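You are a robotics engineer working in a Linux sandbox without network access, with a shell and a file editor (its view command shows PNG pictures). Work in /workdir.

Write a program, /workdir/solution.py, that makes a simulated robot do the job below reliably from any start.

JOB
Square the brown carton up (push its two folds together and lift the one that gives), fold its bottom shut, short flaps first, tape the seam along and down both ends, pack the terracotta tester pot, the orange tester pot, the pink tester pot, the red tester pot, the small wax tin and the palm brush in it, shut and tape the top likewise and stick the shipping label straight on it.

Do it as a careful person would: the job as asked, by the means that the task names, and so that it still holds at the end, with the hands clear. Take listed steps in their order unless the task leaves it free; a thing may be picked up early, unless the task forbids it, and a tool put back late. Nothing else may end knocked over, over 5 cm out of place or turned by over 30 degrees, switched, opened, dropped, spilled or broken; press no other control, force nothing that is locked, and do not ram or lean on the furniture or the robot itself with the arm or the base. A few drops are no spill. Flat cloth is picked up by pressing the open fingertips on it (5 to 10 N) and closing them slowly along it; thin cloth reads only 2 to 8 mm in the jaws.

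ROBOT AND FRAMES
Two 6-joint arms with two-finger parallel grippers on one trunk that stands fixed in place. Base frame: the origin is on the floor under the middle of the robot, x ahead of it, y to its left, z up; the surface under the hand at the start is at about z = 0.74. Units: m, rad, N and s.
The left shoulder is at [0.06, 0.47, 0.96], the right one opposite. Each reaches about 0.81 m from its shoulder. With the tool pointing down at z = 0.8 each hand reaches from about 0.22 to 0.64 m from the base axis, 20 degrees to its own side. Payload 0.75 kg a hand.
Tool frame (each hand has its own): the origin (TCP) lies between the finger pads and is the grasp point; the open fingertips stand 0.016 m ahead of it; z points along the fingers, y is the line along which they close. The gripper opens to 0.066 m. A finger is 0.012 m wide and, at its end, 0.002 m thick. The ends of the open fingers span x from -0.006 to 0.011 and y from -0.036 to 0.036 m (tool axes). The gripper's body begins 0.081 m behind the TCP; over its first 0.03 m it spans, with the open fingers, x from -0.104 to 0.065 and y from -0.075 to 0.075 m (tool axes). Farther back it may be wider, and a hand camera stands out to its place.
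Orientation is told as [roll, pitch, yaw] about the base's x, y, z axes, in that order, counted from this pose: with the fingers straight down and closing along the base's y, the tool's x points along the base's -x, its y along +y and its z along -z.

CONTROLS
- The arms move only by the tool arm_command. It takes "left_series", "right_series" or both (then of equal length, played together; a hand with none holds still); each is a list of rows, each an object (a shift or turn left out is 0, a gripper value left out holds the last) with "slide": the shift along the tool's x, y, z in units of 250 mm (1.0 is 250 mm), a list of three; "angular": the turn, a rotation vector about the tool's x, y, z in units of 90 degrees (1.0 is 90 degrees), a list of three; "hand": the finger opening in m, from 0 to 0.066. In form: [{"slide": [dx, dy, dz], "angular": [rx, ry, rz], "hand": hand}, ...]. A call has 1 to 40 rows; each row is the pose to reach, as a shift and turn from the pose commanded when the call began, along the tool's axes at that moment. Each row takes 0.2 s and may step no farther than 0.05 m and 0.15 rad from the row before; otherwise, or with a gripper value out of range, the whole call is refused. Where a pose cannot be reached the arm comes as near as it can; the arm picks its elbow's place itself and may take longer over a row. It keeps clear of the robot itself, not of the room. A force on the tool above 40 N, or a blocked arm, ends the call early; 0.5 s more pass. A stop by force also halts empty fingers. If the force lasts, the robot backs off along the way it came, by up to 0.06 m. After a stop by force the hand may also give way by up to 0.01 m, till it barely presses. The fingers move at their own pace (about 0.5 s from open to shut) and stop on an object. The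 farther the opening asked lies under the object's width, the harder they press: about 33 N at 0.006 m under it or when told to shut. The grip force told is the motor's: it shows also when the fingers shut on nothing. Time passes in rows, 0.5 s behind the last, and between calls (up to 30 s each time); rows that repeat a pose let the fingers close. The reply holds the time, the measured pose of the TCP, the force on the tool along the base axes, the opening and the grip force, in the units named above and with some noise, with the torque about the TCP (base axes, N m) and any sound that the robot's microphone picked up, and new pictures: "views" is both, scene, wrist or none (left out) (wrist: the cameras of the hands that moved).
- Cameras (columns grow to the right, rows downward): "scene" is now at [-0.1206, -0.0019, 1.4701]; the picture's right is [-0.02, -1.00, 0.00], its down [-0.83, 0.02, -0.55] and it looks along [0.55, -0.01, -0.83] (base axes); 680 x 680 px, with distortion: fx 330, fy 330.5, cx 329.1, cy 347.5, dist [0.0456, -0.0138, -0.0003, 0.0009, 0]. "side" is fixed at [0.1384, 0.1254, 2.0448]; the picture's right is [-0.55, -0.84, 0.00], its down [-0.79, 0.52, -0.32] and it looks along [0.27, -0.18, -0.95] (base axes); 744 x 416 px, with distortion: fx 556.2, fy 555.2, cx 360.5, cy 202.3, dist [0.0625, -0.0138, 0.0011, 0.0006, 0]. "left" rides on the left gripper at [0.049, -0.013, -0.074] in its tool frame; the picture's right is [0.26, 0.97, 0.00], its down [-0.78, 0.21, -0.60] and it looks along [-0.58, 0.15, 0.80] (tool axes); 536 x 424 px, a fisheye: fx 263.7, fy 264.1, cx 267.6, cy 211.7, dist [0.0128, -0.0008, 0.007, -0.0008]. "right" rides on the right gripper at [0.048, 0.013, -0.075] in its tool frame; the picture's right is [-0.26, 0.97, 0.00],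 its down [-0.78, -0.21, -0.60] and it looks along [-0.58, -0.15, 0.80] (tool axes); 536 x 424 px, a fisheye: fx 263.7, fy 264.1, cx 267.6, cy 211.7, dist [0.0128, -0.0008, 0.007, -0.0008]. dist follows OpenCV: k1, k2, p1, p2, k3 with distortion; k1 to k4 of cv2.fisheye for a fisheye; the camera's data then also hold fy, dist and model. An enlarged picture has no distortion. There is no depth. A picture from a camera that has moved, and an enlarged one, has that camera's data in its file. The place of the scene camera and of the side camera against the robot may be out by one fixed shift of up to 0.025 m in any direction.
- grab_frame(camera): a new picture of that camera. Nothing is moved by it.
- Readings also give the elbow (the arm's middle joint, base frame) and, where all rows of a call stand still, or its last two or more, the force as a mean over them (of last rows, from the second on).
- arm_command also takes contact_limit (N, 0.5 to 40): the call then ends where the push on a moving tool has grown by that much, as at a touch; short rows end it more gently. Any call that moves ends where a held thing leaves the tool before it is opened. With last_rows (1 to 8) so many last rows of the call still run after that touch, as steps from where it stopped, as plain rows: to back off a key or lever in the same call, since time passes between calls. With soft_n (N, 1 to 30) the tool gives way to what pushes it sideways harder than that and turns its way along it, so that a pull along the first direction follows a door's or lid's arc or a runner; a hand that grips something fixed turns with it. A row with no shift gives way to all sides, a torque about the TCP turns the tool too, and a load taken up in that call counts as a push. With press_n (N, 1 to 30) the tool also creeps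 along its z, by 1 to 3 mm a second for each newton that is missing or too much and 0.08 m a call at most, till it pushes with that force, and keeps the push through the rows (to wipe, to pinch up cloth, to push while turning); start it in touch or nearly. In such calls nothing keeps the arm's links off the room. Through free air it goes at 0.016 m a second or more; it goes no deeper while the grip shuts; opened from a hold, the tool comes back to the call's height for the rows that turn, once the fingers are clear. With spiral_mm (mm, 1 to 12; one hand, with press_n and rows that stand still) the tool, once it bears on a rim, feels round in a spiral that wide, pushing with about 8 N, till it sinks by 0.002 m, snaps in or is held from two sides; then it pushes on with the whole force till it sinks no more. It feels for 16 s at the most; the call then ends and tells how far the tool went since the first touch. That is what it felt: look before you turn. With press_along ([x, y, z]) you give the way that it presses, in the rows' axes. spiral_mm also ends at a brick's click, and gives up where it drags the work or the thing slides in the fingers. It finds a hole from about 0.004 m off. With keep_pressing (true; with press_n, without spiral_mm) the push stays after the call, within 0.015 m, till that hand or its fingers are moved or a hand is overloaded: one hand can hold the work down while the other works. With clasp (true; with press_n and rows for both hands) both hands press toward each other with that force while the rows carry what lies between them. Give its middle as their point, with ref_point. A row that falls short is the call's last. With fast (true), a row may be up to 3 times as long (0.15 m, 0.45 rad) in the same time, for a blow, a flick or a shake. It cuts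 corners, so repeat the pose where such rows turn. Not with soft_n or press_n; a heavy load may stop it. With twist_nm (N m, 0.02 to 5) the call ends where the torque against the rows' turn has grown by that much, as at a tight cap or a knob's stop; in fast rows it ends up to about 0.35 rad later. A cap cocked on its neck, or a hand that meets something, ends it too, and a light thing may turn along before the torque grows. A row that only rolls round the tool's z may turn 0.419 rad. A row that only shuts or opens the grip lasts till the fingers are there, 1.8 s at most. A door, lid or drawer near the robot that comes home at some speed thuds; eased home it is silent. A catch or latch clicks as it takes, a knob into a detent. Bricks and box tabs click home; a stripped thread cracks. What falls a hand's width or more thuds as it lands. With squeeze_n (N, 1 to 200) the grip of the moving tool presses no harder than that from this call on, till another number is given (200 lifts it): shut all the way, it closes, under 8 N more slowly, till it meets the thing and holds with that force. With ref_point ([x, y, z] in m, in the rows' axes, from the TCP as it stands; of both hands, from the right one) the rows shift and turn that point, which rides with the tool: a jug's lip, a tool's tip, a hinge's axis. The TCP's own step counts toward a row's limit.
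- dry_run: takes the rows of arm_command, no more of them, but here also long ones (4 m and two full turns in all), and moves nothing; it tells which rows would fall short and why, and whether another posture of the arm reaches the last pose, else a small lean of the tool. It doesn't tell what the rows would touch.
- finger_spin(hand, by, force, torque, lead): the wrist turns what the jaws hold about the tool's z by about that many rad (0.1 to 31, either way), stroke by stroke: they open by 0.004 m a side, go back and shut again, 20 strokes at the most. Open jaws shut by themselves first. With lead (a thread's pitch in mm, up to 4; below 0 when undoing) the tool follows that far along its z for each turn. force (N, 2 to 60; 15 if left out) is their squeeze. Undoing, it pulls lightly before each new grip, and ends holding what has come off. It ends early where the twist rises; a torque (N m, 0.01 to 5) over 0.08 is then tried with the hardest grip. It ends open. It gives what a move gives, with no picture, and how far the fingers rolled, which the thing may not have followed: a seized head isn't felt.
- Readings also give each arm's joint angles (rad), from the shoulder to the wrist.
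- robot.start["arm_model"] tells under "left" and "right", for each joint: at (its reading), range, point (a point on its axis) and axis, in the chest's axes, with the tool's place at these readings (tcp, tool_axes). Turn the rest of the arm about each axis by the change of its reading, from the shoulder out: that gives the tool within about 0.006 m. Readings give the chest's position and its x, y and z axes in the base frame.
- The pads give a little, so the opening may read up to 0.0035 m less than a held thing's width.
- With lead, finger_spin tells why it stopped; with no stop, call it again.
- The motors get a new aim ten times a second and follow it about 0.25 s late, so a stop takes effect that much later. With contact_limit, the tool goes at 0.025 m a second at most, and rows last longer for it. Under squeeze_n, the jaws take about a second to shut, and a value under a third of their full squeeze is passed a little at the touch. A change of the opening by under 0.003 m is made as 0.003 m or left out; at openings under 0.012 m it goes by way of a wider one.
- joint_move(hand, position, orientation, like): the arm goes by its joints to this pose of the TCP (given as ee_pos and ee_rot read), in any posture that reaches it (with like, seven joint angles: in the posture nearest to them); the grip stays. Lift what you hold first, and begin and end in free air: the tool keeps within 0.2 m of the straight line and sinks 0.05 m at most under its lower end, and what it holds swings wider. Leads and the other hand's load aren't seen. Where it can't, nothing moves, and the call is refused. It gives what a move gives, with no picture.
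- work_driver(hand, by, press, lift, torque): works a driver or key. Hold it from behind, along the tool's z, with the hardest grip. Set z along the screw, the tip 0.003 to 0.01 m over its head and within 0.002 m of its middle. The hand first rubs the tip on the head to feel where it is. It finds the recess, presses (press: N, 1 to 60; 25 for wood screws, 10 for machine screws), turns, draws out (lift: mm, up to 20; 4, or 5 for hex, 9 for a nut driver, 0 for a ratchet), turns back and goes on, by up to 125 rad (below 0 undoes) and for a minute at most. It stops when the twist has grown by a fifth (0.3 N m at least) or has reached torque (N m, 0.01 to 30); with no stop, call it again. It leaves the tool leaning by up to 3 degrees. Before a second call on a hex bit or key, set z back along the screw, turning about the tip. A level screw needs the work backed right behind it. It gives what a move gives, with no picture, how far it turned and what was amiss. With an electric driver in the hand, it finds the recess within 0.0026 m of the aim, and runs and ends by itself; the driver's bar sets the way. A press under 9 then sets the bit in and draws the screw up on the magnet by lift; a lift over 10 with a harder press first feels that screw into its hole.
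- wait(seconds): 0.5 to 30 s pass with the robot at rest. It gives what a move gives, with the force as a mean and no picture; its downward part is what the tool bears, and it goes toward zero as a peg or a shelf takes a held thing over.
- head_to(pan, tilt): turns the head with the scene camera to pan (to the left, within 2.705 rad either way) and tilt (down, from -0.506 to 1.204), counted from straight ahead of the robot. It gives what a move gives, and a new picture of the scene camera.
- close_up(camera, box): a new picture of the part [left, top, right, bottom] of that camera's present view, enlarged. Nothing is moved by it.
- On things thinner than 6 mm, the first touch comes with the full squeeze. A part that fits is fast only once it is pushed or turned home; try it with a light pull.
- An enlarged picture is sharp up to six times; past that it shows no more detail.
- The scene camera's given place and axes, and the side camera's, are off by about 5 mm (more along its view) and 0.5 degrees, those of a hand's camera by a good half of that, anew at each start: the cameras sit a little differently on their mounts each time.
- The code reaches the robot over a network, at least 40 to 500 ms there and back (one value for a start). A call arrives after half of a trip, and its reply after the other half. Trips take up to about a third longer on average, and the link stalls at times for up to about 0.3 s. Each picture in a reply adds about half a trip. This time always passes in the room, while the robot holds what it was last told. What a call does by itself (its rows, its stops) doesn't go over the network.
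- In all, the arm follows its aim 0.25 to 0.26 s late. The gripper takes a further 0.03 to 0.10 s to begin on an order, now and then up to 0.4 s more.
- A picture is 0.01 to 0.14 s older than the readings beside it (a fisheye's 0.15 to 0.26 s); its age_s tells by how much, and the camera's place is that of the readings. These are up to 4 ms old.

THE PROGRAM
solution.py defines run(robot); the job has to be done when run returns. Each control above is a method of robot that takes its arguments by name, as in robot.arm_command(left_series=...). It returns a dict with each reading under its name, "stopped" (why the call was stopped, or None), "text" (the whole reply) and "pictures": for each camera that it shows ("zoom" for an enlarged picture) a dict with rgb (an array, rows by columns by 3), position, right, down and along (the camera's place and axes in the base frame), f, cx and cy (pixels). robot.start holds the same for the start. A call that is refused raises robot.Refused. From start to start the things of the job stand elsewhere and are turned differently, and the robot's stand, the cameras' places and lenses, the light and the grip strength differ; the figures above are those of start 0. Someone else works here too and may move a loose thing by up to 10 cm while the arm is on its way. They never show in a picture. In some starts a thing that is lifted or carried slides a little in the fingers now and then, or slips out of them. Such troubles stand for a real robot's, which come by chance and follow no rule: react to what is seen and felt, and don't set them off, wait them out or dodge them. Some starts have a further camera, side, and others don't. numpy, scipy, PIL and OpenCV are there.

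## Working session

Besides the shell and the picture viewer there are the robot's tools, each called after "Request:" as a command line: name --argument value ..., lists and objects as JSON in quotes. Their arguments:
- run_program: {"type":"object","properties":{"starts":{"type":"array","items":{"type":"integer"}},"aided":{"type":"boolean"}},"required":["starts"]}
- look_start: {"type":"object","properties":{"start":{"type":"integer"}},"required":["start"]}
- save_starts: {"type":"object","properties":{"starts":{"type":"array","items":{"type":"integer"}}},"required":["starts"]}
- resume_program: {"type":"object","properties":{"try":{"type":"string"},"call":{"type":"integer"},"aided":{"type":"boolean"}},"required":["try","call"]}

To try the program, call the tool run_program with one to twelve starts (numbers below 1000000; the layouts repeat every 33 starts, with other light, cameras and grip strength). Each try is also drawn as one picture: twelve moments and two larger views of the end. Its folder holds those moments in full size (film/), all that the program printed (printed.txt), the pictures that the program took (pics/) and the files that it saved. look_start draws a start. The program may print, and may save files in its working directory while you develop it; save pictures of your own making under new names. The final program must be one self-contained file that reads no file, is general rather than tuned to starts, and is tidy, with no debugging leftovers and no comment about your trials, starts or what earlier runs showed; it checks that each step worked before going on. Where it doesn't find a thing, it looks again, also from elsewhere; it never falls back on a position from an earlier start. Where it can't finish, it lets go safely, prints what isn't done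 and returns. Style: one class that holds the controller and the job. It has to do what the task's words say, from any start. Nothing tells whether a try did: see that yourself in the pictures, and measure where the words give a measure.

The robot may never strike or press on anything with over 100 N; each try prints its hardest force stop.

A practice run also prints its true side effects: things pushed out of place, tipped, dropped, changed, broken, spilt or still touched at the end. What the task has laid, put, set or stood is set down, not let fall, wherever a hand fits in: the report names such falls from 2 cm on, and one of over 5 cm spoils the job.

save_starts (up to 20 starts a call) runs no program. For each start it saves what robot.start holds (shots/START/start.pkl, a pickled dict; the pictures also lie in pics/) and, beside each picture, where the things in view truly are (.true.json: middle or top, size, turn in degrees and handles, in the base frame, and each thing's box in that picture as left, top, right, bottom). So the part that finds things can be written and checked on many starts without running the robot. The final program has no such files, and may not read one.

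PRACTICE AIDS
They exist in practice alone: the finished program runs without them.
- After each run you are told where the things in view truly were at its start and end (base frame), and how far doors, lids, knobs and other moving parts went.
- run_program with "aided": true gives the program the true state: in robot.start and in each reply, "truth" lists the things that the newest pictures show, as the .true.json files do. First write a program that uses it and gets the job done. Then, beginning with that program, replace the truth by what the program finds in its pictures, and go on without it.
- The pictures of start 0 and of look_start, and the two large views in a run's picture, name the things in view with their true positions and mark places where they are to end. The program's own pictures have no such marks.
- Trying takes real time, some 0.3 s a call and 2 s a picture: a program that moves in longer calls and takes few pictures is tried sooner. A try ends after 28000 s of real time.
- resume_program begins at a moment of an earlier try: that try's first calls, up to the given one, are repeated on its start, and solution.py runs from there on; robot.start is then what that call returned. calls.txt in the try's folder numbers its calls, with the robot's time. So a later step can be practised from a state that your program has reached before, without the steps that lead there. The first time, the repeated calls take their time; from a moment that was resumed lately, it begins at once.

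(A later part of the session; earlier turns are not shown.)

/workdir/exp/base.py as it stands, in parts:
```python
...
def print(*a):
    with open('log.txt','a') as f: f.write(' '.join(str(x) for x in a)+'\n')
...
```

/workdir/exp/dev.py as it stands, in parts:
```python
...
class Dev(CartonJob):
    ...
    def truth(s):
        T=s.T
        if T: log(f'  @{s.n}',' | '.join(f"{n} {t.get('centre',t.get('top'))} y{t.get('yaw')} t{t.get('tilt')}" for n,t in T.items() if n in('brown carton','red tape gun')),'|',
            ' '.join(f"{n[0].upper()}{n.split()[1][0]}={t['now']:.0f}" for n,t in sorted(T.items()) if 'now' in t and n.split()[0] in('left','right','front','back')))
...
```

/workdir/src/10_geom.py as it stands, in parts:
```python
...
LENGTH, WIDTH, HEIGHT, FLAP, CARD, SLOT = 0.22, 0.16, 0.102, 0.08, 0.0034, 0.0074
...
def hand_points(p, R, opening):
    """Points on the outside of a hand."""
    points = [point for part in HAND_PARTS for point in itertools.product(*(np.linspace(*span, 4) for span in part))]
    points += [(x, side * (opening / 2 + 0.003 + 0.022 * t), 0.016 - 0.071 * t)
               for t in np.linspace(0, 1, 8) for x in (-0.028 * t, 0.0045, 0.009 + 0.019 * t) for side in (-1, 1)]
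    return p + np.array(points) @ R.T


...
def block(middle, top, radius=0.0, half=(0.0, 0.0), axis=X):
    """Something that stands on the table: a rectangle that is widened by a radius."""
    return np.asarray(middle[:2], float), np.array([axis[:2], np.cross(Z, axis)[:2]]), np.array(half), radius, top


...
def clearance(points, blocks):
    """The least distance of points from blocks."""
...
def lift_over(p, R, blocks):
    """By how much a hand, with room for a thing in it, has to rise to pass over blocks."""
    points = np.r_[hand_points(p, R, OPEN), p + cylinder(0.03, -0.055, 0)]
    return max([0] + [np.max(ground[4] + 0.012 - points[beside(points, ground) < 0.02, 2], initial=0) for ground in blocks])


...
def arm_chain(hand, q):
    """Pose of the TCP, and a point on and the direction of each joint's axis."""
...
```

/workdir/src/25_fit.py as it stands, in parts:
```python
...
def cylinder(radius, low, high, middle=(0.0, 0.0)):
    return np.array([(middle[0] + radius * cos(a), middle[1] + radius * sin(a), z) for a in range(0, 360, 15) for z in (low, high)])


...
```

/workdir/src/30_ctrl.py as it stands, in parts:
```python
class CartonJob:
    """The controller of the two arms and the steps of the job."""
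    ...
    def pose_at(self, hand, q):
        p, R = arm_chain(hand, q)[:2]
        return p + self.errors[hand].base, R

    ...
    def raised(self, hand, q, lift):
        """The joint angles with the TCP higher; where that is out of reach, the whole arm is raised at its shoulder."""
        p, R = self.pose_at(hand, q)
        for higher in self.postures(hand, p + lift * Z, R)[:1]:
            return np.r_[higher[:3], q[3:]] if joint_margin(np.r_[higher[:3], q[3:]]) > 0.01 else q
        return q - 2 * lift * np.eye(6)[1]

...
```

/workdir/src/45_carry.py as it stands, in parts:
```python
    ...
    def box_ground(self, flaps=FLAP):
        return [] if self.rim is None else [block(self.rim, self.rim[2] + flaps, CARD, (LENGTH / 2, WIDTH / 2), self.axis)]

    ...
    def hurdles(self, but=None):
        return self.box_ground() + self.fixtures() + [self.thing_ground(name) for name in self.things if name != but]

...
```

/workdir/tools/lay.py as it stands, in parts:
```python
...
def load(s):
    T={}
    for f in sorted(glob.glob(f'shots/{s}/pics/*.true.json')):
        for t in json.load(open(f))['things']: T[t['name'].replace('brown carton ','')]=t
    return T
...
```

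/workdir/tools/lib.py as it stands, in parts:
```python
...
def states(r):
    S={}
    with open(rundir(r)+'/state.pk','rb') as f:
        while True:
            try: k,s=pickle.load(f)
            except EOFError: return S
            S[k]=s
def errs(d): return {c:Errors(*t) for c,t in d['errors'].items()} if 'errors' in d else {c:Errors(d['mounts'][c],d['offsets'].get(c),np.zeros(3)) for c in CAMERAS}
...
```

```bash
cd /workdir && cat > tmp/q.py <<'E'
import pickle,sys,numpy as np
sys.path.insert(0,'tools')
for r,lo,hi in (('139_start14',235,300),('139_start4',195,260),('139_start16',675,740)):
    print(r)
    with open(f'runs/{r}/truth.pk','rb') as f:
        while True:
            try: n,T=pickle.load(f)
            except EOFError: break
            if lo<=n<=hi and 'brown carton' in T:
                t=T['brown carton']; print(n,t.get('centre',t.get('top')),t.get('yaw'),' '.join(f"{k[0].upper()}{k.split()[1][0]}={v['now']:.0f}" for k,v in sorted(T.items()) if 'now' in v and k.split()[0] in('left','right','front','back')))
E
./py tmp/q.py
```

```text
139_start14
245 [0.32, -0.221, 0.871] -60.0 Bb=90 Bw=92 Fb=90 Lb=90 Lt=0 Lw=88 Rb=90
246 [0.32, -0.221, 0.871] -60.0 Bb=90 Bw=92 Fb=90 Lb=90 Lt=0 Lw=88 Rb=90
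247 [0.32, -0.221, 0.871] -60.0 Bb=90 Bw=92 Fb=90 Lb=90 Lt=0 Lw=88 Rb=90
248 [0.32, -0.221, 0.871] -60.0 Bb=90 Bw=92 Fb=90 Lb=90 Lt=0 Lw=88 Rb=90
253 [0.32, -0.221, 0.871] -60.0 Bb=90 Bw=92 Fb=90 Lb=90 Lw=88 Rb=90
262 [0.32, -0.221, 0.871] -60.0 Bb=82 Bw=92 Fb=83 Lb=90 Lt=0 Lw=88 Rb=90
263 [0.32, -0.221, 0.871] -60.0 Bb=82 Bw=92 Fb=83 Lb=90 Lt=0 Lw=88 Rb=90
264 [0.32, -0.221, 0.871] -60.0 Bb=81 Bw=92 Fb=82 Lb=90 Lt=0 Lw=88 Rb=90
269 [0.32, -0.221, 0.871] -60.0 Bb=80 Bw=92 Fb=82 Lb=90 Lw=88 Rb=89
279 [0.32, -0.221, 0.871] -60.0 Bb=78 Bw=92 Fb=80 Lb=89 Lw=88 Rb=89
139_start4
201 [0.32, -0.223, 0.871] -60.0 Bb=90 Bw=92 Fb=90 Lb=90 Lt=0 Lw=88 Rb=90
202 [0.32, -0.223, 0.871] -60.0 Bb=90 Bw=92 Fb=90 Lb=90 Lt=0 Lw=88 Rb=90
203 [0.32, -0.223, 0.871] -60.0 Bb=90 Bw=92 Fb=90 Lb=90 Lt=0 Lw=88 Rb=90
204 [0.32, -0.223, 0.871] -60.0 Bb=90 Bw=92 Fb=90 Lb=90 Lt=0 Lw=88 Rb=90
209 [0.32, -0.223, 0.871] -60.0 Bb=90 Bw=92 Fb=90 Lb=90 Lw=88 Rb=90
218 [0.32, -0.223, 0.871] -60.0 Bb=82 Bw=92 Fb=83 Lb=90 Lt=0 Lw=88 Rb=90
219 [0.32, -0.223, 0.871] -60.0 Bb=82 Bw=92 Fb=83 Lb=90 Lt=0 Lw=88 Rb=90
220 [0.32, -0.223, 0.871] -60.0 Bb=82 Bw=92 Fb=83 Lb=90 Lt=0 Lw=88 Rb=90
225 [0.32, -0.223, 0.871] -60.0 Bb=81 Bw=92 Fb=82 Lb=90 Lw=88 Rb=90
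235 [0.32, -0.223, 0.871] -60.0 Bb=79 Bw=92 Fb=80 Lb=89 Lw=88 Rb=89
139_start16
682 [0.464, -0.149, 0.792] -59.0 Bt=90 Bw=91 Ft=90 Lb=90 Lt=90 Lw=89 Rt=90
683 [0.464, -0.149, 0.792] -59.0 Bt=90 Bw=91 Ft=90 Lb=90 Lt=90 Lw=89 Rt=90
684 [0.464, -0.149, 0.792] -59.0 Bt=90 Bw=91 Ft=90 Lb=90 Lt=90 Lw=89 Rt=90
685 [0.464, -0.149, 0.792] -59.0 Bt=90 Bw=91 Ft=90 Lb=90 Lt=90 Lw=89 Rt=90
690 [0.464, -0.149, 0.792] -59.0 Bt=90 Bw=91 Ft=90 Lb=90 Lt=90 Lw=89
699 [0.464, -0.149, 0.792] -59.0 Bt=84 Bw=91 Ft=82 Lb=90 Lt=89 Lw=89 Rt=89
700 [0.464, -0.149, 0.792] -59.0 Bt=84 Bw=91 Ft=82 Lb=90 Lt=89 Lw=89 Rt=89
701 [0.464, -0.149, 0.792] -59.0 Bt=83 Bw=91 Ft=82 Lb=90 Lt=89 Lw=89 Rt=89
706 [0.464, -0.149, 0.792] -59.0 Bt=82 Bw=91 Ft=80 Lt=89 Lw=89 Rt=89
716 [0.464, -0.149, 0.792] -59.0 Bt=80 Bw=91 Ft=79 Lt=89 Lw=89 Rt=89
```

```bash
cd /workdir && grep -E "box|!!|> " runs/139_start22/log.txt | cut -c1-150 | sed -n '20,90p'; cat src/50_square.py | sed -n '100,185p'; cat src/65_pack.py
```

```text
#221 t=506 real=413 > start_strip
  #226 [165  12  -3] true [165  15   4] ax [-3 -2] lean 53 rot [ 0  0 -1] F [11  7 -6] box 4 o21.7
#240 t=545 real=468 > finish_strip
#261 t=594 real=525 > let_go right
#265 t=607 real=536 > put_gun_back
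  #289 box [ 0.39  -0.186  0.922] -57.8 q 91/0 skew 2.9 (90, 90) 0 False err -1 -3 0 0.7 n2
#289 t=651 real=572 > lay_down
  #304 box [ 0.457 -0.144  0.823] -71.5 q 97/0 skew -3.5 (0, 0) 90 True err -1 -5 -41 -0.1 n2
#304 t=693 real=604 > stand_up
  #318 box [ 0.396 -0.19   0.843] -59.0 q 91/0 skew 0.4 (0, 0) 90 False err -3 -2 0 -0.2 n2
  #323 box [ 0.396 -0.19   0.843] -58.9 q 91/0 skew 0.7 (0, 0) 90 False err -3 -1 0 -0.0 n2
#333 t=734 real=645 > pick left terracotta pot 0.035
  #363 box [ 0.421 -0.227  0.843] -69.1 q 95/0 95/0 skew -0.3 (0, 0) 90 False err -2 -1 0 -0.3 n2
#371 t=783 real=689 > pick right terracotta pot 0.202
  #402 box [ 0.421 -0.227  0.843] -69.0 q 92/0 skew -0.5 (0, 0) 90 False err -2 -1 0 -0.2 n2
#411 t=833 real=735 > pick left orange pot 0.035
  #439 box [ 0.421 -0.227  0.843] -69.0 q 92/0 skew -0.1 (0, 0) 90 False err -2 -2 0 -0.2 n2
#446 t=873 real=769 > pick right orange pot 0.202
  #479 box [ 0.421 -0.227  0.843] -69.1 q 92/0 skew -0.8 (0, 0) 90 False err -2 -1 0 -0.3 n2
#487 t=933 real=819 > pick left pink pot 0.035
  #515 box [ 0.421 -0.227  0.843] -69.0 q 92/0 skew -0.2 (0, 0) 90 False err -2 -2 0 -0.2 n2
#521 t=973 real=852 > pick right pink pot 0.202
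  #551 box [ 0.421 -0.227  0.843] -69.2 q 88/0 skew -0.8 (0, 0) 90 False err -2 -1 0 -0.3 n2
#558 t=1020 real=893 > pick left red pot 0.035
  #586 box [ 0.421 -0.227  0.843] -69.1 q 89/0 skew -0.3 (0, 0) 90 False err -2 -2 0 -0.2 n2
#591 t=1060 real=924 > pick right red pot 0.202
  #622 box [ 0.421 -0.227  0.843] -69.1 q 88/0 skew -0.6 (0, 0) 90 False err -2 -1 0 -0.3 n2
#628 t=1116 real=970 > pick left wax tin 0.035
  #656 box [ 0.421 -0.227  0.843] -69.0 q 88/0 skew -0.4 (0, 0) 90 False err -2 -2 0 -0.2 n2
#660 t=1158 real=1002 > pick right wax tin 0.202
  #690 box [ 0.421 -0.227  0.843] -69.1 q 88/0 skew -0.8 (0, 0) 90 False err -2 -1 0 -0.3 n2
#695 t=1207 real=1046 > pick left palm brush 0.035
  #724 box [ 0.421 -0.227  0.843] -69.0 q 88/0 skew -0.4 (0, 0) 90 False err -2 -2 0 -0.2 n2
#727 t=1248 real=1078 > pick right palm brush 0.202
  #758 box [ 0.421 -0.227  0.843] -69.1 q 88/0 skew -0.4 (0, 0) 90 False err -2 -1 0 -0.2 n2
  #761 box [ 0.421 -0.227  0.843] -69.0 q 88/0 skew -0.2 (0, 0) 90 False err -2 -2 0 -0.2 n2
#761 t=1308 real=1126 > fold_short_flaps
#768 t=1327 real=1140 > fold_long_flaps
#778 t=1347 real=1170 > hold_seam
  #786 box [ 0.422 -0.224  0.843] -69.0 q 94/5 skew -4.1 (90, 90) 90 False err -4 -2 0 -0.1 n4
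#786 t=1368 real=1199 > take_gun
#799 t=1390 real=1233 > start_strip
  #804 [169  14  -2] true [166  13   9] ax [-3 -2] lean 53 rot [ 0 -1 -2] F [ 8  7 -9] box 3 o21.7 rip rip snap
#818 t=1430 real=1299 > finish_strip
#819 !! finish_strip: the left hand can't reach [ 0.466 -0.134  0.885]
#819 t=1432 real=1304 > let_go left
#823 t=1441 real=1318 > let_go right
#827 t=1452 real=1330 > put_gun_back
  #855 box [ 0.422 -0.226  0.843] -68.8 q 75/16 74/17 80/0 92/0 94/0 skew -1.1 (90, 90) 90 False err -3 -3 0 0.0 n2
#860 t=1517 real=1381 > hold_seam
  #868 box [ 0.422 -0.223  0.843] -69.1 q 94/3 skew -3.7 (90, 90) 90 False err -5 -2 0 -0.3 n4
#868 t=1537 real=1408 > take_gun
#881 t=1558 real=1446 > start_strip
  #886 [168  15  -1] true [167  17   9] ax [-3 -2] lean 53 rot [ 0 -1 -2] F [ 8  6 -8] box 4 o21.7 rip rip snap
#900 t=1598 real=1515 > finish_strip
#901 !! finish_strip: the left hand can't reach [ 0.466 -0.132  0.885]
#901 t=1600 real=1520 > let_go left
#905 t=1609 real=1533 > let_go right
#909 t=1620 real=1545 > put_gun_back
  #937 box [ 0.422 -0.226  0.843] -68.4 q 75/16 74/17 81/0 92/0 94/0 skew -0.9 (90, 90) 90 False err -2 -3 0 0.4 n2
#942 t=1686 real=1593 > hold_seam
  #950 box [ 0.422 -0.223  0.843] -68.8 q 93/2 skew -3.9 (90, 90) 90 False err -3 -2 0 0.0 n4
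#950 t=1706 real=1620 > take_gun
#963 t=1727 real=1657 > start_strip
  #968 [168  15  -1] true [167  14   7] ax [-3 -2] lean 53 rot [-1 -1 -1] F [ 9  6 -8] box 3 o21.7 snap
#982 t=1767 real=1737 > finish_strip
#983 !! finish_strip: the left hand can't reach [ 0.466 -0.132  0.885]
#983 t=1770 real=1743 > let_go left
#987 t=1779 real=1760 > let_go right
#991 t=1790 real=1774 > put_gun_back
#1014 t=1836 real=1816 > let_go left
        self.check_flat()
        self.follow({"left": [left(-0.012, 0.02), left(-0.01, 0.003)], "right": [right(0.39, 0.02), right(0.388, 0.004)]}, speed=0.08)
        self.follow({"left": [left(-0.01, 0.001, push=-3 * Z)], "right": [right(0.388, 0.001, push=-3 * Z)]}, speed=0.03)
        floor = self.tip_of("left")[2] - TABLE
        level = self.tip_of("right")[2] - TABLE - abs(self.pose("right")[1][2, 1]) * 0.015 + poke
        corner = fold_holds(self.flat, level)[2]
        self.follow({"left": [left(-0.01, floor, push=0), left(-0.004, floor)],
                     "right": [right(0.388, level, push=0), right(0.381, level)]}, speed=0.03)
        self.follow({"left": [left(0.004, floor)], "right": [corner(2, 0.042)]}, speed=0.04)
        self.follow({"right": [corner(9, 0.042), corner(16, 0.03), corner(24, 0.018), corner(35, 0.008), corner(45, 0.006)]}, speed=0.04)
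        if (self.tip_of("right") - self.tip_of("left")) @ heading(self.flat[2]) > 0.353:
            self.follow({"right": [corner(angle, -0.004) for angle in (35, 20, 2)] + [right(0.395, level), right(0.395, 0.1)]}, speed=0.04)
            raise RuntimeError("the folds didn't give")
        self.rim, self.axis = level_of(self.flat + 0.03 * heading(self.flat[2]), TABLE), heading(self.flat[2])
        self.follow({"left": [left(slid - 0.002, floor + rise, tilt) for slid, rise, tilt in
                              ((0.004, 0, 20), (0, 0.009, 22), (0.03, 0.009, 30), (0.06, 0.009, 38), (0.09, 0.009, 46), (SHOVE, 0.009, 50))],
                     "right": [corner(angle, 0.004, down, slid) for angle, down, slid in
                               ((55, 0.002, 0), (56, 0.002, 0), (66, 0.004, 0.03), (76, 0.006, 0.06), (86, 0.006, 0.09), (95, 0.006, SHOVE))]},
                    speed=0.05)
        self.bend_walls(level)

    def reopen_carton(self):
        """Takes a carton that has sprung half shut between its folds again."""
        self.flat = np.r_[(self.rim + (WIDTH / 2 * (1 - sin(self.skew)) - SHOVE) * self.axis)[:2], bearing(self.axis)]
        left, _, corner = fold_holds(self.flat)
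        raising = [corner(angle, 0.004, 0.005, SHOVE) for angle in np.linspace(90 - self.skew, 95, 6)]
        self.approach({"left": [left(SHOVE - 0.04, 0.1, 45), left(SHOVE - 0.025, 0.01, 50), left(SHOVE - 0.002, 0.01, 50)],
                       "right": [corner(90 - self.skew, -0.02, down, SHOVE) for down in (-0.06, 0.005)] + raising[:1]},
                      0.03, self.box_ground(0), speed=0.06)
        self.follow({"right": raising[1:]}, speed=0.05)
        self.bend_walls(0.009)

    def bend_walls(self, level):
        """The right fingertips take the raised walls over from the left ones and hold them past square, so that they stay."""
        def on_top(angle, push, up=0.0):
            return corner(angle, 0, -0.003 - up, SHOVE, push=-push * Z, tilt=-3)

        left, _, corner = fold_holds(self.flat, level)
        self.follow({"right": [corner(100, 0.004, 0.006, SHOVE, push=-6 * Z), on_top(100, 9), on_top(103, 13)]})
        self.follow({"left": [left(SHOVE - 0.04, 0.02, 50), left(SHOVE - 0.06, 0.08, 45), left(SHOVE - 0.16, 0.2, 20)]})
        if self.held_back("right")[2] < -0.015:
            raise RuntimeError("the carton sprang back")
        self.follow({"right": [on_top(110, 9), on_top(120, 5), on_top(127, 3), on_top(133, 2.5)]}, speed=0.05)
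        self.call("wait", seconds=30)
        self.follow({"right": [on_top(125, 0), on_top(115, 0), on_top(105, 0, 0.004), on_top(100, 0, 0.06)]}, speed=0.05)
        self.park()

    # ------------------------------------------------------------------ turning the carton

    def lay_down(self):
        """Clasps the box between level fingertips, off its middle so that its weight helps, and lays it on its far side."""
        def clasp(side, at, axis, angle, gap=0.0, push=CLASP, tilt=88):
            R = turn(axis, angle) @ leaning(bearing(-side * axis), tilt)
            spot = at + turn(axis, angle) @ (0.008 * Z - 0.057 * np.cross(Z, axis))
            return tipped(spot + side * axis * (LENGTH / 2 + CARD + gap), R, 0.024, -side * axis * push)

        def midway(t):
            at = centre + t * (to_centre - centre)
            return vec(at[0], at[1], TABLE + 0.18), unit(self.axis + t * (to_axis - self.axis)), -75 * t

        centre, to_centre, to_axis = self.on_box(0, 0, -HEIGHT / 2), level_of(ON_SIDE, TABLE + WIDTH / 2 + CARD), heading(ON_SIDE[2])
        stages = [(0.15, [(centre + 0.1 * Z, self.axis, 0, 0.04, 0, 70), (centre, self.axis, 0, 0.02, 0)]),
                  (0.04, [(centre, self.axis, 0, 0, 0), (centre, self.axis, 0)]),
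                  (0.08, [*(midway(t) for t in np.linspace(0, 1, 7)), (to_centre + 0.03 * Z, to_axis, -75)]),
                  (0.04, [(to_centre, to_axis, -85)]),
                  (0.04, [(to_centre, to_axis, -90, 0, 0), (to_centre, to_axis, -90, 0.025, 0)]),
                  (0.15, [(to_centre + 0.1 * Z, to_axis, -90, 0.04, 0)])]
        paths = {hand: [clasp(side, *step) for _, stage in stages for step in stage] for hand, side in zip(HANDS, (-1, 1))}
        self.swing(paths, 0.024)
        for speed, stage in stages:
            self.follow({hand: [path.pop(0) for _ in stage] for hand, path in paths.items()}, speed=speed, spin=0.4)
        self.rim, self.axis = to_centre, to_axis

    def stand_up(self, shape):
        """Pinches the upper wall of the lying carton from its near end, or that of the standing one, and stands it in the work place."""
        centre = self.rim - (not shape.lying) * HEIGHT / 2 * Z
        path = self.best_of("right", standing_up(centre, self.axis, TABLE + HEIGHT / 2 + (FLAP if shape.lower == 0 else 0.002), shape.lying))
        self.swing({"right": path}, 0.04)
        self.follow({"right": path[:2]})
        self.follow({"right": path[2:4]}, speed=0.08)
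        self.grip("right", 0.0)
        self.follow({"right": path[4:12]}, speed=0.1)
        self.follow({"right": path[12:13]}, speed=0.03)
        self.grip("right", 0.03)
        self.follow({"right": path[13:]}, speed=0.1)
        self.rim, self.axis = level_of(WORK, TABLE), heading(WORK[2])

    # ------------------------------------------------------------------ packing

    def pack(self, name):
        """Sets a thing down in the emptiest place in the box; one that the right hand can't take is only brought nearer."""
        rise = HEIGHT + FLAP + 0.02
        taking = self.grasp("right", name, self.things[name], PACKING_TILT, rise)
        if taking is None:
            spots = sorted(self.free_spots(name, []), key=lambda spot: np.linalg.norm((self.on_box(-0.22, 0.05, 0))[:2] - spot[:2]))
            return self.shift_thing(name, (spot for spot in spots if self.grasp("right", name, spot, PACKING_TILT, rise, 6) is not None))
        self.pick("right", name, taking, rise)
        number = self.filled.argmin()
        along, across, toward = PLACES[number]
        place = np.r_[self.on_box(along, across, 0)[:2], self.carried[2][2:]]
        R = leaning(bearing(self.axis) + toward, PACKING_TILT)
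        floor = max(FLOOR, TABLE + 0.038 - (self.holding(name, place, R)[0] + R @ PAD)[2])
        up = self.filled[number] = self.lower("right", name, place, R, rise, floor)
        height = THINGS[name].height if len(place) == 2 else THINGS[name].width
        if up + height > HEIGHT:
            raise RuntimeError("something lies in the way in the box")
        self.release("right", name, rise - up)
        self.filled[number] += height
        self.packed.append(name)

    # ------------------------------------------------------------------ labelling

    def label_paths(self, aside, roll):
        """The left hand's waypoints for peeling the label off and for laying it, when it is pinched at an angle."""
        def peeling(along, up):
            point = level_of(self.label, LABEL_LEVEL + up) + (along - LABEL[0] / 2) * heading(self.label[2])
            return tipped(point, leaning(self.label[2] + aside, 78, roll))

        def laying(along, up, tilt, back=0.0):
            toward = bearing(self.axis) + aside
            return tipped(self.on_box(along, LABEL_ACROSS, up) - back * heading(toward), leaning(toward, tilt, roll))

        pinch = peeling(0.016, 0)
        near = [(pinch[0] - back * heading(self.label[2] + aside) + up * Z, pinch[1]) for back, up in ((0.06, 0.1), (0.04, 0.002))]
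        return (near + [pinch] + [peeling(*step) for step in ((0.016, 0.015), (0.022, 0.04), (0.022, 0.07), (-0.02, 0.11))],
                [laying(-0.035, 0.09, 78), laying(-0.033, 0.045, 78), laying(-0.04, 0.025, 76), laying(-0.042, 0.008, 72),
                 laying(-0.042, 0.012, 72), laying(-0.042, 0.014, 72, 0.032), laying(-0.042, 0.05, 72, 0.09)])

    def stick_label(self):
        """The left hand peels the label off by its free end and lays it; the right hand presses it on."""
        def rating(choice):
            peel, lay = self.label_paths(*choice)
            room = min(clearance(hand_points(*waypoint[:2], 0.024), self.box_ground(0)) for waypoint in peel)
            return min(self.posture_for("left", peel)[0], self.posture_for("left", lay)[0], 10 * room, 0.15) - abs(choice[0]) / 2000

        def right(along, across, up, push=None):
            return tipped(self.on_box(along, LABEL_ACROSS + across, up), leaning(bearing(self.axis) + 180, 8, 180), 0.02, push)

        self.find_label()
        peel, lay = self.label_paths(*max(itertools.product(range(-60, 31, 10), (90, -90)), key=rating))
        self.swing({"left": peel}, 0.024)
        self.follow({"left": peel[1:2]})
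        self.make_up("left")
        self.follow({"left": peel[2:3]}, speed=0.04)
        self.make_up("left")
        self.grip("left", 0.0)
        self.follow({"left": peel[3:]}, speed=0.04)
        self.swing({"left": lay})
        self.make_up("left")
        self.follow({"left": lay[1:4]}, speed=0.04)
        self.approach({"right": [right(0.02, 0, 0.06), right(0.02, 0, 0.012)]}, 0.02)
        self.follow({"right": [right(0.02, 0, 0.003, -6 * Z)]}, speed=0.03)
        self.move("left", *lay[4][:2], 0.01, rest=2)
        self.follow({"left": lay[5:]}, speed=0.04)
        self.park("left")
        for along in (0.042, 0, -0.042):
            self.follow({"right": [(self.aim["right"][0] + 0.012 * Z, None, None, 0)]
                         + [right(along, across, *step) for across in (-0.018, 0.018) for step in ((0.015, 0), (0.003, -6 * Z), (0.003,), (0.015, 0))]},
                        speed=0.04)
        self.park("right")
        self.check_label()

    def check_label(self):
        middle = self.on_box(0, LABEL_ACROSS, 0.002)
        top = top_view(self.look_close(middle, 0.3), middle, 0.26, 0.001, self.arms())
        place, quality = fit([top], lambda x: label_parts(level_of(x, middle[2]), x[2]), vec(*middle[:2], bearing(self.axis)), (0.02, 0.02, 10))
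        if quality < 0.7 or abs(place[2] - bearing(self.axis)) > 6:
            raise RuntimeError("the label doesn't lie straight on the box")
```

```bash
cd /workdir && grep -n "" runs/139_start22/log.txt | sed -n '/#318 box/,/#371/p' | cut -c1-260; sed -n '333,363p' runs/139_start22/calls.txt | awk '{printf "%s:%s:%s ",$1,$2,$4}'; echo; grep -n "def standing_up" -A32 src/10_geom.py; grep -n "def park" -A22 src/40_look.py; grep -n "def lift_over" -A14 src/10_geom.py; grep -n "def hand_points" -A18 src/10_geom.py
```

```text
60:  #318 box [ 0.396 -0.19   0.843] -59.0 q 91/0 skew 0.4 (0, 0) 90 False err -3 -2 0 -0.2 n2
61:  @318 brown carton [0.467, -0.147, 0.792] y-59.0 t90 | red tape gun [0.515, -0.424, 0.769] y10.0 t0 | Bt=1 Bw=92 Rt=0 Rw=88
62:  #323 box [ 0.396 -0.19   0.843] -58.9 q 91/0 skew 0.7 (0, 0) 90 False err -3 -1 0 -0.0 n2
63:  @323 brown carton [0.467, -0.147, 0.792] y-59.0 t90 | red tape gun [0.515, -0.424, 0.769] y10.0 t0 | Bt=1 Bw=92 Rt=0 Rw=88
64:  seeks  86 87 88 87 82 89
65:  #331 things ter[654,115]e[-2,-2] red[466,267]e[-1,-1] ora[315,181]e[-1,0] wax[548,326]e[0,-2] pal[349,309]e[-1,-1] pin[407,169]e[-1,0]
66:#333 t=734 real=645 > pick left terracotta pot 0.035
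67:  #338 confirm [-1  0] q 0.72 err [-3 -1]
68:  #353 lowered to 5 at [330  30]
69:  #363 box [ 0.421 -0.227  0.843] -69.1 q 95/0 95/0 skew -0.3 (0, 0) 90 False err -2 -1 0 -0.3 n2
70:  @363 brown carton [0.498, -0.196, 0.792] y-69.0 t90 | red tape gun [0.515, -0.424, 0.769] y10.0 t0 | Bt=1 Bw=92 Rt=0 Rw=88
71:  seeks  87 87 87 88 82 89
72:  #371 things red[466,267]e[-1,-1] ora[315,181]e[-1,0] wax[548,326]e[0,-2] pal[349,309]e[-1,-1] pin[407,169]e[-1,0] ter[344,9]e[-2,1]
333:737.0:close_up 334:741.9:arm_command 335:742.8:joint_move 336:743.6:arm_command 337:744.7:arm_command 338:744.8:grab_frame 339:746.0:arm_command 340:747.2:arm_command 341:748.4:arm_command 342:750.3:arm_command 343:751.4:arm_command 344:752.3:arm_command 345:761.0:arm_command 346:762.9:arm_command 347:763.7:joint_move 348:764.8:arm_command 349:765.9:arm_command 350:766.9:arm_command 351:768.1:arm_command 352:769.1:arm_command 353:770.0:arm_command 354:771.9:arm_command 355:773.7:arm_command 356:778.6:arm_command 357:779.5:joint_move 358:780.3:arm_command 359:781.2:joint_move 360:782.1:arm_command 361:782.9:joint_move 362:783.1:close_up 363:783.5:close_up 
232:def standing_up(centre, along, level, lying=True):
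233-    """Paths that pinch a wall of the open carton (waypoint 3), set it in the work place with its middle at a level (12) and leave it."""
234-    goal, ahead, angle = level_of(WORK, level), heading(WORK[2]), 0 if lying else -90
235-    carrying = [(level_of(centre + t * (goal - centre), TABLE + 0.17), unit(along + t * (ahead - along)), angle - t * (90 + angle))
236-                for t in np.linspace(0, 1, 7)]
237-    setting = [(goal + 0.015 * Z, ahead, -90), (goal, ahead, -90), (goal, ahead, -90, 0.05, 0.03, 15), (goal, ahead, -90, 0.11, 0.03, 28)]
238-    return [[wall_hold(roll, *step) for step in [(centre + 0.1 * lying * Z, along, angle, 0.115, 0.04, lean), (centre, along, angle, 0.11, 0.04, lean),
239-                                                 (centre, along, angle, 0.04, 0.04, lean / 2), (centre, along, angle)] + carrying + setting]
240-            for lean in ((0, -10, -20, -30) if lying else (0, 15, 28)) for roll in (1, -1)]
241-
242-
243-PLATFORM = block((-0.13, 0), 0.85, 0, (0.31, 0.8))
244-WORK_GROUND = [block(WORK, 1.0, 0.02, (0.115, 0.1), heading(WORK[2])), block(ON_SIDE, 1.0, 0.01, (0.115, 0.09), heading(ON_SIDE[2]))]
245-
246-
247-def about_y(a):
248-    return np.array([[np.cos(a), 0, np.sin(a)], [0, 1, 0], [-np.sin(a), 0, np.cos(a)]])
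249-
250-
251-def about_z(a):
252-    return np.array([[np.cos(a), -np.sin(a), 0], [np.sin(a), np.cos(a), 0], [0, 0, 1]])
253-
254-
255-def arm_chain(hand, q):
256-    """Pose of the TCP, and a point on and the direction of each joint's axis."""
257-    upper = about_z(q[0]) @ about_y(q[1])
258-    fore = upper @ about_y(q[2])
259-    rolled = fore @ about_z(q[3])
260-    R = rolled @ about_y(q[4]) @ about_z(q[5])
261-    elbow = SHOULDER[hand] + upper @ UPPER_ARM
262-    wrist = elbow + FOREARM * fore[:, 2]
263-    points = np.array([SHOULDER[hand], SHOULDER[hand], elbow, wrist, wrist, wrist])
264-    axes = np.array([Z, upper[:, 1], upper[:, 1], fore[:, 2], rolled[:, 1], R[:, 2]])
23:    def park(self, *hands, over=()):
24-        self.swing({hand: [PARKED[hand]] for hand in hands or HANDS}, OPEN, over=over)
25-
26-    def survey_poses(self, hand, middle, count):
27-        """Poses, as unlike each other as can be, from which the hand's camera sees the flat carton."""
28-        found = []
29-        for toward, tilt, roll in itertools.product(range(0, 360, 20), (5, 20, 35, 50), range(0, 360, 20)):
30-            sight = slant(heading(toward), tilt)
31-            R = frame(sight, heading(roll)) @ turn(Y, 22)
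32-            p = middle - 0.36 * sight - R @ HAND_CAMERA
33-            wrist = p - WRIST_TO_TCP * R[:, 2]
34-            q = (postures(hand, p, R) + [None])[0]
35-            if p[2] > 0.88 and 0.25 < p[0] < 0.56 and 0.18 < wrist[0] < 0.56 and joint_margin(q) > 0.25 and q[4] > 0.37:
36-                if abs(q[3]) < 1.3 and abs(q[5]) < 2.2 and abs(wrist[1] + SHOULDER[hand][1]) > 0.3:
37-                    found.append((q * [2, 2, 2, 1, 1.5, 0.7], (p, R)))
38-        spots = np.array([spot for spot, _ in found])
39-        chosen = [int(np.linalg.norm(spots - spots.mean(axis=0), axis=1).argmin())]
40-        while len(chosen) < count:
41-            chosen.append(int(np.linalg.norm(spots[:, None] - spots[chosen], axis=2).min(axis=1).argmax()))
42-        return [found[k][1] for k in sorted(chosen, key=lambda k: spots[k][5])]
43-
44-    def survey(self):
45-        """Finds the flat carton and calibrates the arms and the cameras on it."""
201:def lift_over(p, R, blocks):
202-    """By how much a hand, with room for a thing in it, has to rise to pass over blocks."""
203-    points = np.r_[hand_points(p, R, OPEN), p + cylinder(0.03, -0.055, 0)]
204-    return max([0] + [np.max(ground[4] + 0.012 - points[beside(points, ground) < 0.02, 2], initial=0) for ground in blocks])
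205-
206-
207-def fold_holds(place, level=0.009):
208-    """Waypoints on the flat carton's middle line: for the left fingertips, the right hand's outer one, and that at the rising fold."""
209-    along = heading(place[2])
210-    fold = level_of(place, TABLE) - (LENGTH + WIDTH) / 2 * along
211-
212-    def left(d, z, tilt=20, push=None):
213-        return tipped(fold + d * along + z * Z, leaning(place[2], tilt), 0.04, push)
214-
215-    def right(d, z, push=None, tilt=25):
161:def hand_points(p, R, opening):
162-    """Points on the outside of a hand."""
163-    points = [point for part in HAND_PARTS for point in itertools.product(*(np.linspace(*span, 4) for span in part))]
164-    points += [(x, side * (opening / 2 + 0.003 + 0.022 * t), 0.016 - 0.071 * t)
165-               for t in np.linspace(0, 1, 8) for x in (-0.028 * t, 0.0045, 0.009 + 0.019 * t) for side in (-1, 1)]
166-    return p + np.array(points) @ R.T
167-
168-
169-def level_of(place, z):
170-    return vec(place[0], place[1], z)
171-
172-
173-def block(middle, top, radius=0.0, half=(0.0, 0.0), axis=X):
174-    """Something that stands on the table: a rectangle that is widened by a radius."""
175-    return np.asarray(middle[:2], float), np.array([axis[:2], np.cross(Z, axis)[:2]]), np.array(half), radius, top
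176-
177-
178-def outline(ground):
179-    """Points on the table round a block's rectangle."""
```

```bash
cd /workdir && cat > tmp/q.py <<'E'
import pickle,sys,numpy as np
sys.path.insert(0,'tools')
for r,lo,hi in (('139_start22',318,366),):
    with open(f'runs/{r}/truth.pk','rb') as f:
        while True:
            try: n,T=pickle.load(f)
            except EOFError: break
            if lo<=n<=hi and 'brown carton' in T:
                t=T['brown carton']; print(n,t.get('centre',t.get('top')),t.get('yaw'),T.get('terracotta tester pot',{}).get('centre'))
from lib import states
S=states('139_start22')
for n in range(333,360):
    d=S[n]; p,R=d['aim']['left']; p2,R2=d['aim']['right']; print(n,p.round(3),R[:,2].round(2),'| R',p2.round(3))
E
./py tmp/q.py; cat tools/lib.py | head -30
```

```text
318 [0.467, -0.147, 0.792] -59.0 [0.656, 0.117, 0.766]
323 [0.467, -0.147, 0.792] -59.0 [0.656, 0.117, 0.766]
324 [0.467, -0.147, 0.792] -59.0 [0.656, 0.117, 0.766]
325 [0.467, -0.147, 0.792] -59.0 [0.656, 0.117, 0.766]
326 [0.467, -0.147, 0.792] -59.0 [0.656, 0.117, 0.766]
327 [0.467, -0.147, 0.792] -59.0 [0.656, 0.117, 0.766]
328 [0.467, -0.147, 0.792] -59.0 [0.656, 0.117, 0.766]
329 [0.467, -0.147, 0.792] -59.0 [0.656, 0.117, 0.766]
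330 [0.467, -0.147, 0.792] -59.0 [0.656, 0.117, 0.766]
331 [0.467, -0.147, 0.792] -59.0 [0.656, 0.117, 0.766]
332 [0.467, -0.147, 0.792] -59.0 [0.656, 0.117, 0.766]
333 [0.467, -0.147, 0.792] -59.0 [0.656, 0.117, 0.766]
338 [0.467, -0.147, 0.792] -59.0 [0.656, 0.117, 0.766]
362 [0.498, -0.196, 0.792] -69.0 [0.346, 0.008, 0.766]
363 [0.498, -0.196, 0.792] -69.0 [0.346, 0.008, 0.766]
364 [0.498, -0.196, 0.792] -69.0 [0.346, 0.008, 0.766]
365 [0.498, -0.196, 0.792] -69.0 [0.346, 0.008, 0.766]
366 [0.498, -0.196, 0.792] -69.0 [0.346, 0.008, 0.766]
import glob,json,pickle,sys,os,time
for f in sorted(glob.glob('/workdir/src/[0-8]*.py')): pass
exec(''.join(open(f).read() for f in sorted(glob.glob('/workdir/src/[0-8]*.py'))))
np.set_printoptions(precision=3,suppress=True,linewidth=170)
def plain(pic):
    v=dict(pic); v['p']=np.array(pic['position'],float); u,_,w=np.linalg.svd(np.array([pic['right'],pic['down'],pic['along']],float).T); v['R']=u@w; return v
def loadview(path):
    path=path.replace('.png',''); d=json.load(open(path+'.json')); d['rgb']=cv2.imread(path+'.png')[...,::-1].copy(); return plain(d)
def truth(s):
    T={}
    for f in sorted(glob.glob(f'/workdir/shots/{s}/pics/*.true.json')):
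        for t in json.load(open(f))['things']: T[t['name'].replace('brown carton ','')]=t
    return T
def rundir(r):
    r=str(r).split('_'); return glob.glob(f'/workdir/runs/{int(r[0]):03d}_'+('start'+r[1] if len(r)>1 else '*'))[0]
def states(r):
    S={}
    with open(rundir(r)+'/state.pk','rb') as f:
        while True:
            try: k,s=pickle.load(f)
            except EOFError: return S
            S[k]=s
def errs(d): return {c:Errors(*t) for c,t in d['errors'].items()} if 'errors' in d else {c:Errors(d['mounts'][c],d['offsets'].get(c),np.zeros(3)) for c in CAMERAS}
def runview(r,name,st,table=None):
    v=loadview(glob.glob(rundir(r)+f'/pics/*{name}*.png')[0]); v['camera']='scene'; v['q']=None
    set_place(v,errs(st)); v['table']=table if table is not None else table_colour(v); return v
def overlay(v,parts,mid,size,px=500,hidden=()):
    top=top_view(v,mid,size,size/px,hidden); im=np.nan_to_num(sample(v['rgb'].astype(np.float32),project(v,top['grid'])))
    im=(255*(im/255)**.75*np.where(top['known'],1,.6)[...,None]).astype(np.uint8)
    for c,m in painted(top,parts).items():Traceback (most recent call last):
  File "/workdir/tmp/q.py", line 11, in <module>
    S=states('139_start22')
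  File "/workdir/tools/lib.py", line 18, in states
    with open(rundir(r)+'/state.pk','rb') as f:
              ~~~~~~^^^
  File "/workdir/tools/lib.py", line 15, in rundir
    r=str(r).split('_'); return glob.glob(f'/workdir/runs/{int(r[0]):03d}_'+('start'+r[1] if len(r)>1 else '*'))[0]
                                ~~~~~~~~~~~~~~~~~~~~~~~~~~~~~~~~~~~~~~~~~~~~~~~~~~~~~~~~~~~~~~~~~~~~~~~~~~~~~~~~^^^
IndexError: list index out of range
```

```bash
cd /workdir && cat > tmp/q.py <<'E'
import sys
sys.path.insert(0,'tools')
from lib import *
S=states('139_22')
for n in range(338,358):
    d=pickle.loads(S[n]); p,R=d['aim']['left']
    g=[block(d['rim'], d['rim'][2] + FLAP, CARD, (LENGTH / 2, WIDTH / 2), d['axis'])]
    q=d['q']['left']; pts=arm_chain('left',q)[2]
    print(n,p.round(3),R[:,2].round(2),'clr %.3f'%clearance(hand_points(p,R,.05),g),'wrist',pts[3].round(3),'elbow',pts[2].round(3),q.round(2))
E
./py tmp/q.py; grep -n "def clearance" -B8 -A8 src/10_geom.py; grep -n "^HAND_PARTS" -A4 src/10_geom.py;  grep -n "def wall_hold" -A10 src/10_geom.py
```

```text
338 [0.651 0.115 0.851] [ 0.79  0.16 -0.59] clr 0.115 wrist [0.496 0.082 0.969] elbow [0.279 0.275 1.046] [-0.73  1.09  0.74  0.97  0.9  -1.4 ]
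339 [0.65  0.115 0.826] [ 0.79  0.16 -0.59] clr 0.109 wrist [0.495 0.083 0.944] elbow [0.281 0.273 1.035] [-0.73  1.13  0.75  1.    0.87 -1.45]
340 [0.65  0.115 0.826] [ 0.79  0.16 -0.59] clr 0.109 wrist [0.493 0.081 0.944] elbow [0.28  0.272 1.036] [-0.73  1.12  0.76  1.    0.87 -1.45]
341 [0.65  0.115 0.791] [ 0.79  0.16 -0.59] clr 0.108 wrist [0.493 0.081 0.909] elbow [0.284 0.269 1.014] [-0.73  1.2   0.73  1.04  0.85 -1.51]
342 [0.65  0.115 0.791] [ 0.79  0.16 -0.59] clr 0.108 wrist [0.493 0.081 0.909] elbow [0.284 0.269 1.014] [-0.73  1.2   0.73  1.04  0.85 -1.51]
343 [0.65  0.115 0.811] [ 0.79  0.16 -0.59] clr 0.108 wrist [0.492 0.081 0.929] elbow [0.282 0.271 1.028] [-0.73  1.15  0.76  1.02  0.86 -1.48]
344 [0.65  0.115 0.826] [ 0.79  0.16 -0.59] clr 0.109 wrist [0.492 0.081 0.944] elbow [0.28  0.272 1.037] [-0.73  1.12  0.76  1.01  0.87 -1.46]
345 [ 0.351 -0.027  0.857] [ 0.43 -0.7  -0.57] clr 0.032 wrist [0.266 0.11  0.971] elbow [0.162 0.292 1.186] [-1.05  0.54  1.83 -0.13 -0.2  -0.13]
346 [0.327 0.033 0.826] [ 0.56 -0.59 -0.59] clr 0.094 wrist [0.217 0.148 0.944] elbow [0.146 0.295 1.195] [-1.12  0.5   2.07 -0.64 -0.42  0.42]
347 [0.327 0.033 0.826] [ 0.56 -0.59 -0.59] clr 0.094 wrist [0.217 0.148 0.944] elbow [0.146 0.295 1.195] [-1.12  0.5   2.07 -0.64 -0.42  0.42]
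348 [0.327 0.033 0.826] [ 0.56 -0.59 -0.59] clr 0.094 wrist [0.217 0.146 0.946] elbow [0.145 0.295 1.196] [-1.12  0.49  2.07 -0.66 -0.42  0.43]
349 [0.327 0.033 0.816] [ 0.56 -0.59 -0.59] clr 0.094 wrist [0.217 0.146 0.936] elbow [0.148 0.289 1.19 ] [-1.12  0.52  2.06 -0.62 -0.44  0.39]
350 [0.327 0.033 0.803] [ 0.56 -0.59 -0.59] clr 0.094 wrist [0.217 0.146 0.923] elbow [0.151 0.281 1.182] [-1.12  0.56  2.06 -0.58 -0.46  0.35]
351 [0.327 0.033 0.792] [ 0.56 -0.59 -0.59] clr 0.094 wrist [0.217 0.146 0.912] elbow [0.155 0.275 1.175] [-1.12  0.59  2.05 -0.55 -0.49  0.31]
352 [0.327 0.033 0.782] [ 0.56 -0.59 -0.59] clr 0.094 wrist [0.217 0.146 0.902] elbow [0.157 0.269 1.169] [-1.12  0.62  2.05 -0.53 -0.51  0.29]
353 [0.327 0.033 0.795] [ 0.56 -0.59 -0.59] clr 0.094 wrist [0.217 0.146 0.914] elbow [0.154 0.276 1.177] [-1.12  0.59  2.05 -0.56 -0.48  0.32]
354 [0.327 0.033 0.795] [ 0.56 -0.59 -0.59] clr 0.094 wrist [0.217 0.146 0.914] elbow [0.154 0.276 1.177] [-1.12  0.59  2.05 -0.56 -0.48  0.32]
355 [0.327 0.033 0.879] [ 0.56 -0.59 -0.59] clr 0.094 wrist [0.217 0.146 0.999] elbow [0.129 0.327 1.221] [-1.12  0.35  2.06 -0.94 -0.31  0.73]
356 [0.3  0.42 1.  ] [ 0. -0. -1.] clr 0.435 wrist [0.301 0.418 1.2  ] elbow [0.014 0.48  1.262] [-0.21 -0.35  2.13  0.    1.36 -0.21]
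357 [0.3  0.42 1.  ] [ 0. -0. -1.] clr 0.435 wrist [0.301 0.418 1.2  ] elbow [0.014 0.48  1.262] [-0.21 -0.35  2.13  0.    1.36 -0.21]
184-
185-def beside(points, ground):
186-    """The level distances of points from a block."""
187-    middle, axes, half, radius = ground[:4]
188-    beyond = np.abs((points[:, :2] - middle) @ axes.T) - half
189-    return np.linalg.norm(np.maximum(beyond, 0), axis=1) + np.minimum(beyond.max(axis=1), 0) - radius
190-
191-
192:def clearance(points, blocks):
193-    """The least distance of points from blocks."""
194-    least = 1.0
195-    for ground in blocks:
196-        aside, above = beside(points, ground), points[:, 2] - ground[4]
197-        least = min(least, np.where((aside > 0) & (above > 0), np.hypot(aside, above), np.maximum(aside, above)).min())
198-    return least
199-
200-
34:HAND_PARTS = [((-0.022, 0.022), (-0.075, 0.075), (-0.106, -0.081)), ((-0.113, -0.06), (-0.021, 0.021), (-0.145, -0.1)),
35-              ((0.034, 0.065), (-0.027, 0.027), (-0.098, -0.068)), ((-0.03, 0.03), (-0.03, 0.03), (-0.23, -0.106))]
36-HAND_STRUTS = [((-0.07, -0.02), (-0.015, 0.015), (-0.17, -0.12)), ((-0.025, 0.025), (-0.055, 0.055), (-0.15, -0.1))]
37-HAND_CAMERA = np.array([0.049, 0.0, -0.074])
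38-PARKED = {"left": (np.array([0.3, 0.42, 1.0]), TOOL_DOWN), "right": (np.array([0.28, -0.52, 1.0]), TOOL_DOWN)}
224:def wall_hold(roll, centre, axis, angle=0.0, out=0.0, opening=None, lean=0.0):
225-    """A waypoint for pinching the upper wall of the lying carton from its near end, with the carton turned up by an angle."""
226-    R = turn(axis, angle)
227-    inward, top = R @ np.cross(Z, axis), R @ Z
228-    spot = centre + top * (WIDTH + CARD) / 2 - inward * (HEIGHT / 2 - 0.01 + out) + axis * out * np.tan(np.radians(lean))
229-    return tipped(spot, frame(inward * cos(lean) - axis * sin(lean), roll * top), opening)
230-
231-
232-def standing_up(centre, along, level, lying=True):
233-    """Paths that pinch a wall of the open carton (waypoint 3), set it in the work place with its middle at a level (12) and leave it."""
234-    goal, ahead, angle = level_of(WORK, level), heading(WORK[2]), 0 if lying else -90
```

```bash
cd /workdir && cat > tmp/q.py <<'E'
import sys
sys.path.insert(0,'tools')
from lib import *
S=states('139_22')
d=pickle.loads(S[344]); e=pickle.loads(S[346])
b=CartonJob.__new__(CartonJob); b.__dict__.update(d); b.errors=errs(d)
hand='left'; start,end=d['q'][hand],e['q'][hand]; over=b.hurdles()
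steps = np.linspace(start, end, int(np.abs(end - start).max() / 0.08) + 2)
poses = [b.pose_at(hand, q) for q in steps]
sunk = np.linspace(poses[0][0][2], poses[-1][0][2], len(steps)) - [p[2] for p, _ in poses]
lifts = np.maximum(sunk, maximum_filter1d([lift_over(*pose, over) for pose in poses], 3))
for q,l,(p,R) in zip(steps,lifts,poses):
    r=b.raised(hand,q,l); P,RR=b.pose_at(hand,r)
    print(p,'%.3f'%l,P,'left %.3f'%lift_over(P,RR,over),'clr %.3f'%clearance(np.r_[hand_points(P,RR,.05),P+cylinder(.025,-.03,.02)],b.box_ground()),r.round(2))
E
./py tmp/q.py
```

```text
[0.65  0.115 0.826] 0.056 [0.658 0.107 0.893] left 0.000 clr 0.129 [-0.73  1.03  0.75  1.01  0.87 -1.46]
[0.634 0.099 0.816] 0.056 [0.643 0.09  0.883] left 0.000 clr 0.125 [-0.75  1.    0.81  0.94  0.82 -1.38]
[0.618 0.083 0.808] 0.019 [0.621 0.08  0.83 ] left 0.000 clr 0.106 [-0.76  1.04  0.88  0.87  0.76 -1.3 ]
[0.601 0.068 0.8  ] 0.026 [0.605 0.063 0.831] left 0.000 clr 0.104 [-0.78  1.    0.93  0.8   0.71 -1.23]
[0.583 0.053 0.794] 0.032 [0.588 0.048 0.833] left 0.000 clr 0.089 [-0.8   0.96  0.98  0.73  0.66 -1.15]
[0.564 0.04  0.79 ] 0.037 [0.571 0.033 0.834] left 0.000 clr 0.069 [-0.81  0.92  1.04  0.66  0.6  -1.07]
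[0.546 0.028 0.786] 0.040 [0.553 0.02  0.835] left 0.000 clr 0.050 [-0.83  0.89  1.09  0.6   0.55 -0.99]
[0.527 0.017 0.784] 0.042 [0.535 0.008 0.836] left 0.000 clr 0.034 [-0.84  0.86  1.14  0.53  0.5  -0.91]
[0.509 0.007 0.783] 0.092 [ 0.527 -0.014  0.899] left 0.000 clr 0.036 [-0.86  0.76  1.17  0.46  0.44 -0.83]
[ 0.491 -0.002  0.783] 0.110 [ 0.512 -0.028  0.925] left 0.000 clr 0.041 [-0.88  0.7   1.2   0.39  0.39 -0.76]
[ 0.473 -0.009  0.784] 0.155 [ 0.503 -0.046  0.99 ] left 0.000 clr 0.066 [-0.89  0.62  1.19  0.32  0.33 -0.68]
[ 0.457 -0.016  0.785] 0.202 [ 0.493 -0.062  1.065] left 0.000 clr 0.119 [-0.91  0.55  1.15  0.25  0.28 -0.6 ]
[ 0.441 -0.021  0.788] 0.202 [ 0.475 -0.067  1.069] left 0.000 clr 0.118 [-0.92  0.52  1.21  0.18  0.23 -0.52]
[ 0.426 -0.024  0.791] 0.202 [ 0.459 -0.07   1.074] left 0.000 clr 0.121 [-0.94  0.48  1.27  0.11  0.17 -0.44]
[ 0.412 -0.027  0.794] 0.199 [ 0.443 -0.071  1.075] left 0.000 clr 0.121 [-0.96  0.45  1.34  0.05  0.12 -0.37]
[ 0.399 -0.028  0.797] 0.196 [ 0.428 -0.07   1.076] left 0.000 clr 0.123 [-0.97  0.41  1.4  -0.02  0.06 -0.29]
[ 0.387 -0.027  0.801] 0.193 [ 0.414 -0.068  1.077] left 0.000 clr 0.124 [-0.99  0.38  1.47 -0.09  0.01 -0.21]
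[ 0.376 -0.025  0.805] 0.189 [ 0.402 -0.065  1.078] left 0.000 clr 0.125 [-1.    0.35  1.53 -0.16 -0.04 -0.13]
[ 0.367 -0.021  0.809] 0.185 [ 0.39  -0.06   1.079] left 0.000 clr 0.126 [-1.02  0.32  1.59 -0.23 -0.1  -0.05]
[ 0.358 -0.016  0.812] 0.181 [ 0.38  -0.054  1.079] left 0.000 clr 0.126 [-1.04  0.28  1.65 -0.3  -0.15  0.02]
[ 0.35  -0.01   0.815] 0.011 [ 0.352 -0.013  0.83 ] left 0.000 clr 0.036 [-1.05  0.57  1.85 -0.37 -0.2   0.1 ]
[ 0.343 -0.002  0.819] 0.008 [ 0.344 -0.004  0.829] left 0.000 clr 0.048 [-1.07  0.55  1.91 -0.44 -0.26  0.18]
[0.337 0.008 0.821] 0.005 [0.338 0.007 0.828] left 0.000 clr 0.060 [-1.09  0.54  1.96 -0.5  -0.31  0.26]
[0.332 0.02  0.824] 0.002 [0.332 0.019 0.827] left 0.000 clr 0.073 [-1.1   0.52  2.01 -0.57 -0.37  0.34]
[0.327 0.033 0.826] 0.000 [0.327 0.033 0.826] left 0.000 clr 0.088 [-1.12  0.5   2.07 -0.64 -0.42  0.42]
```

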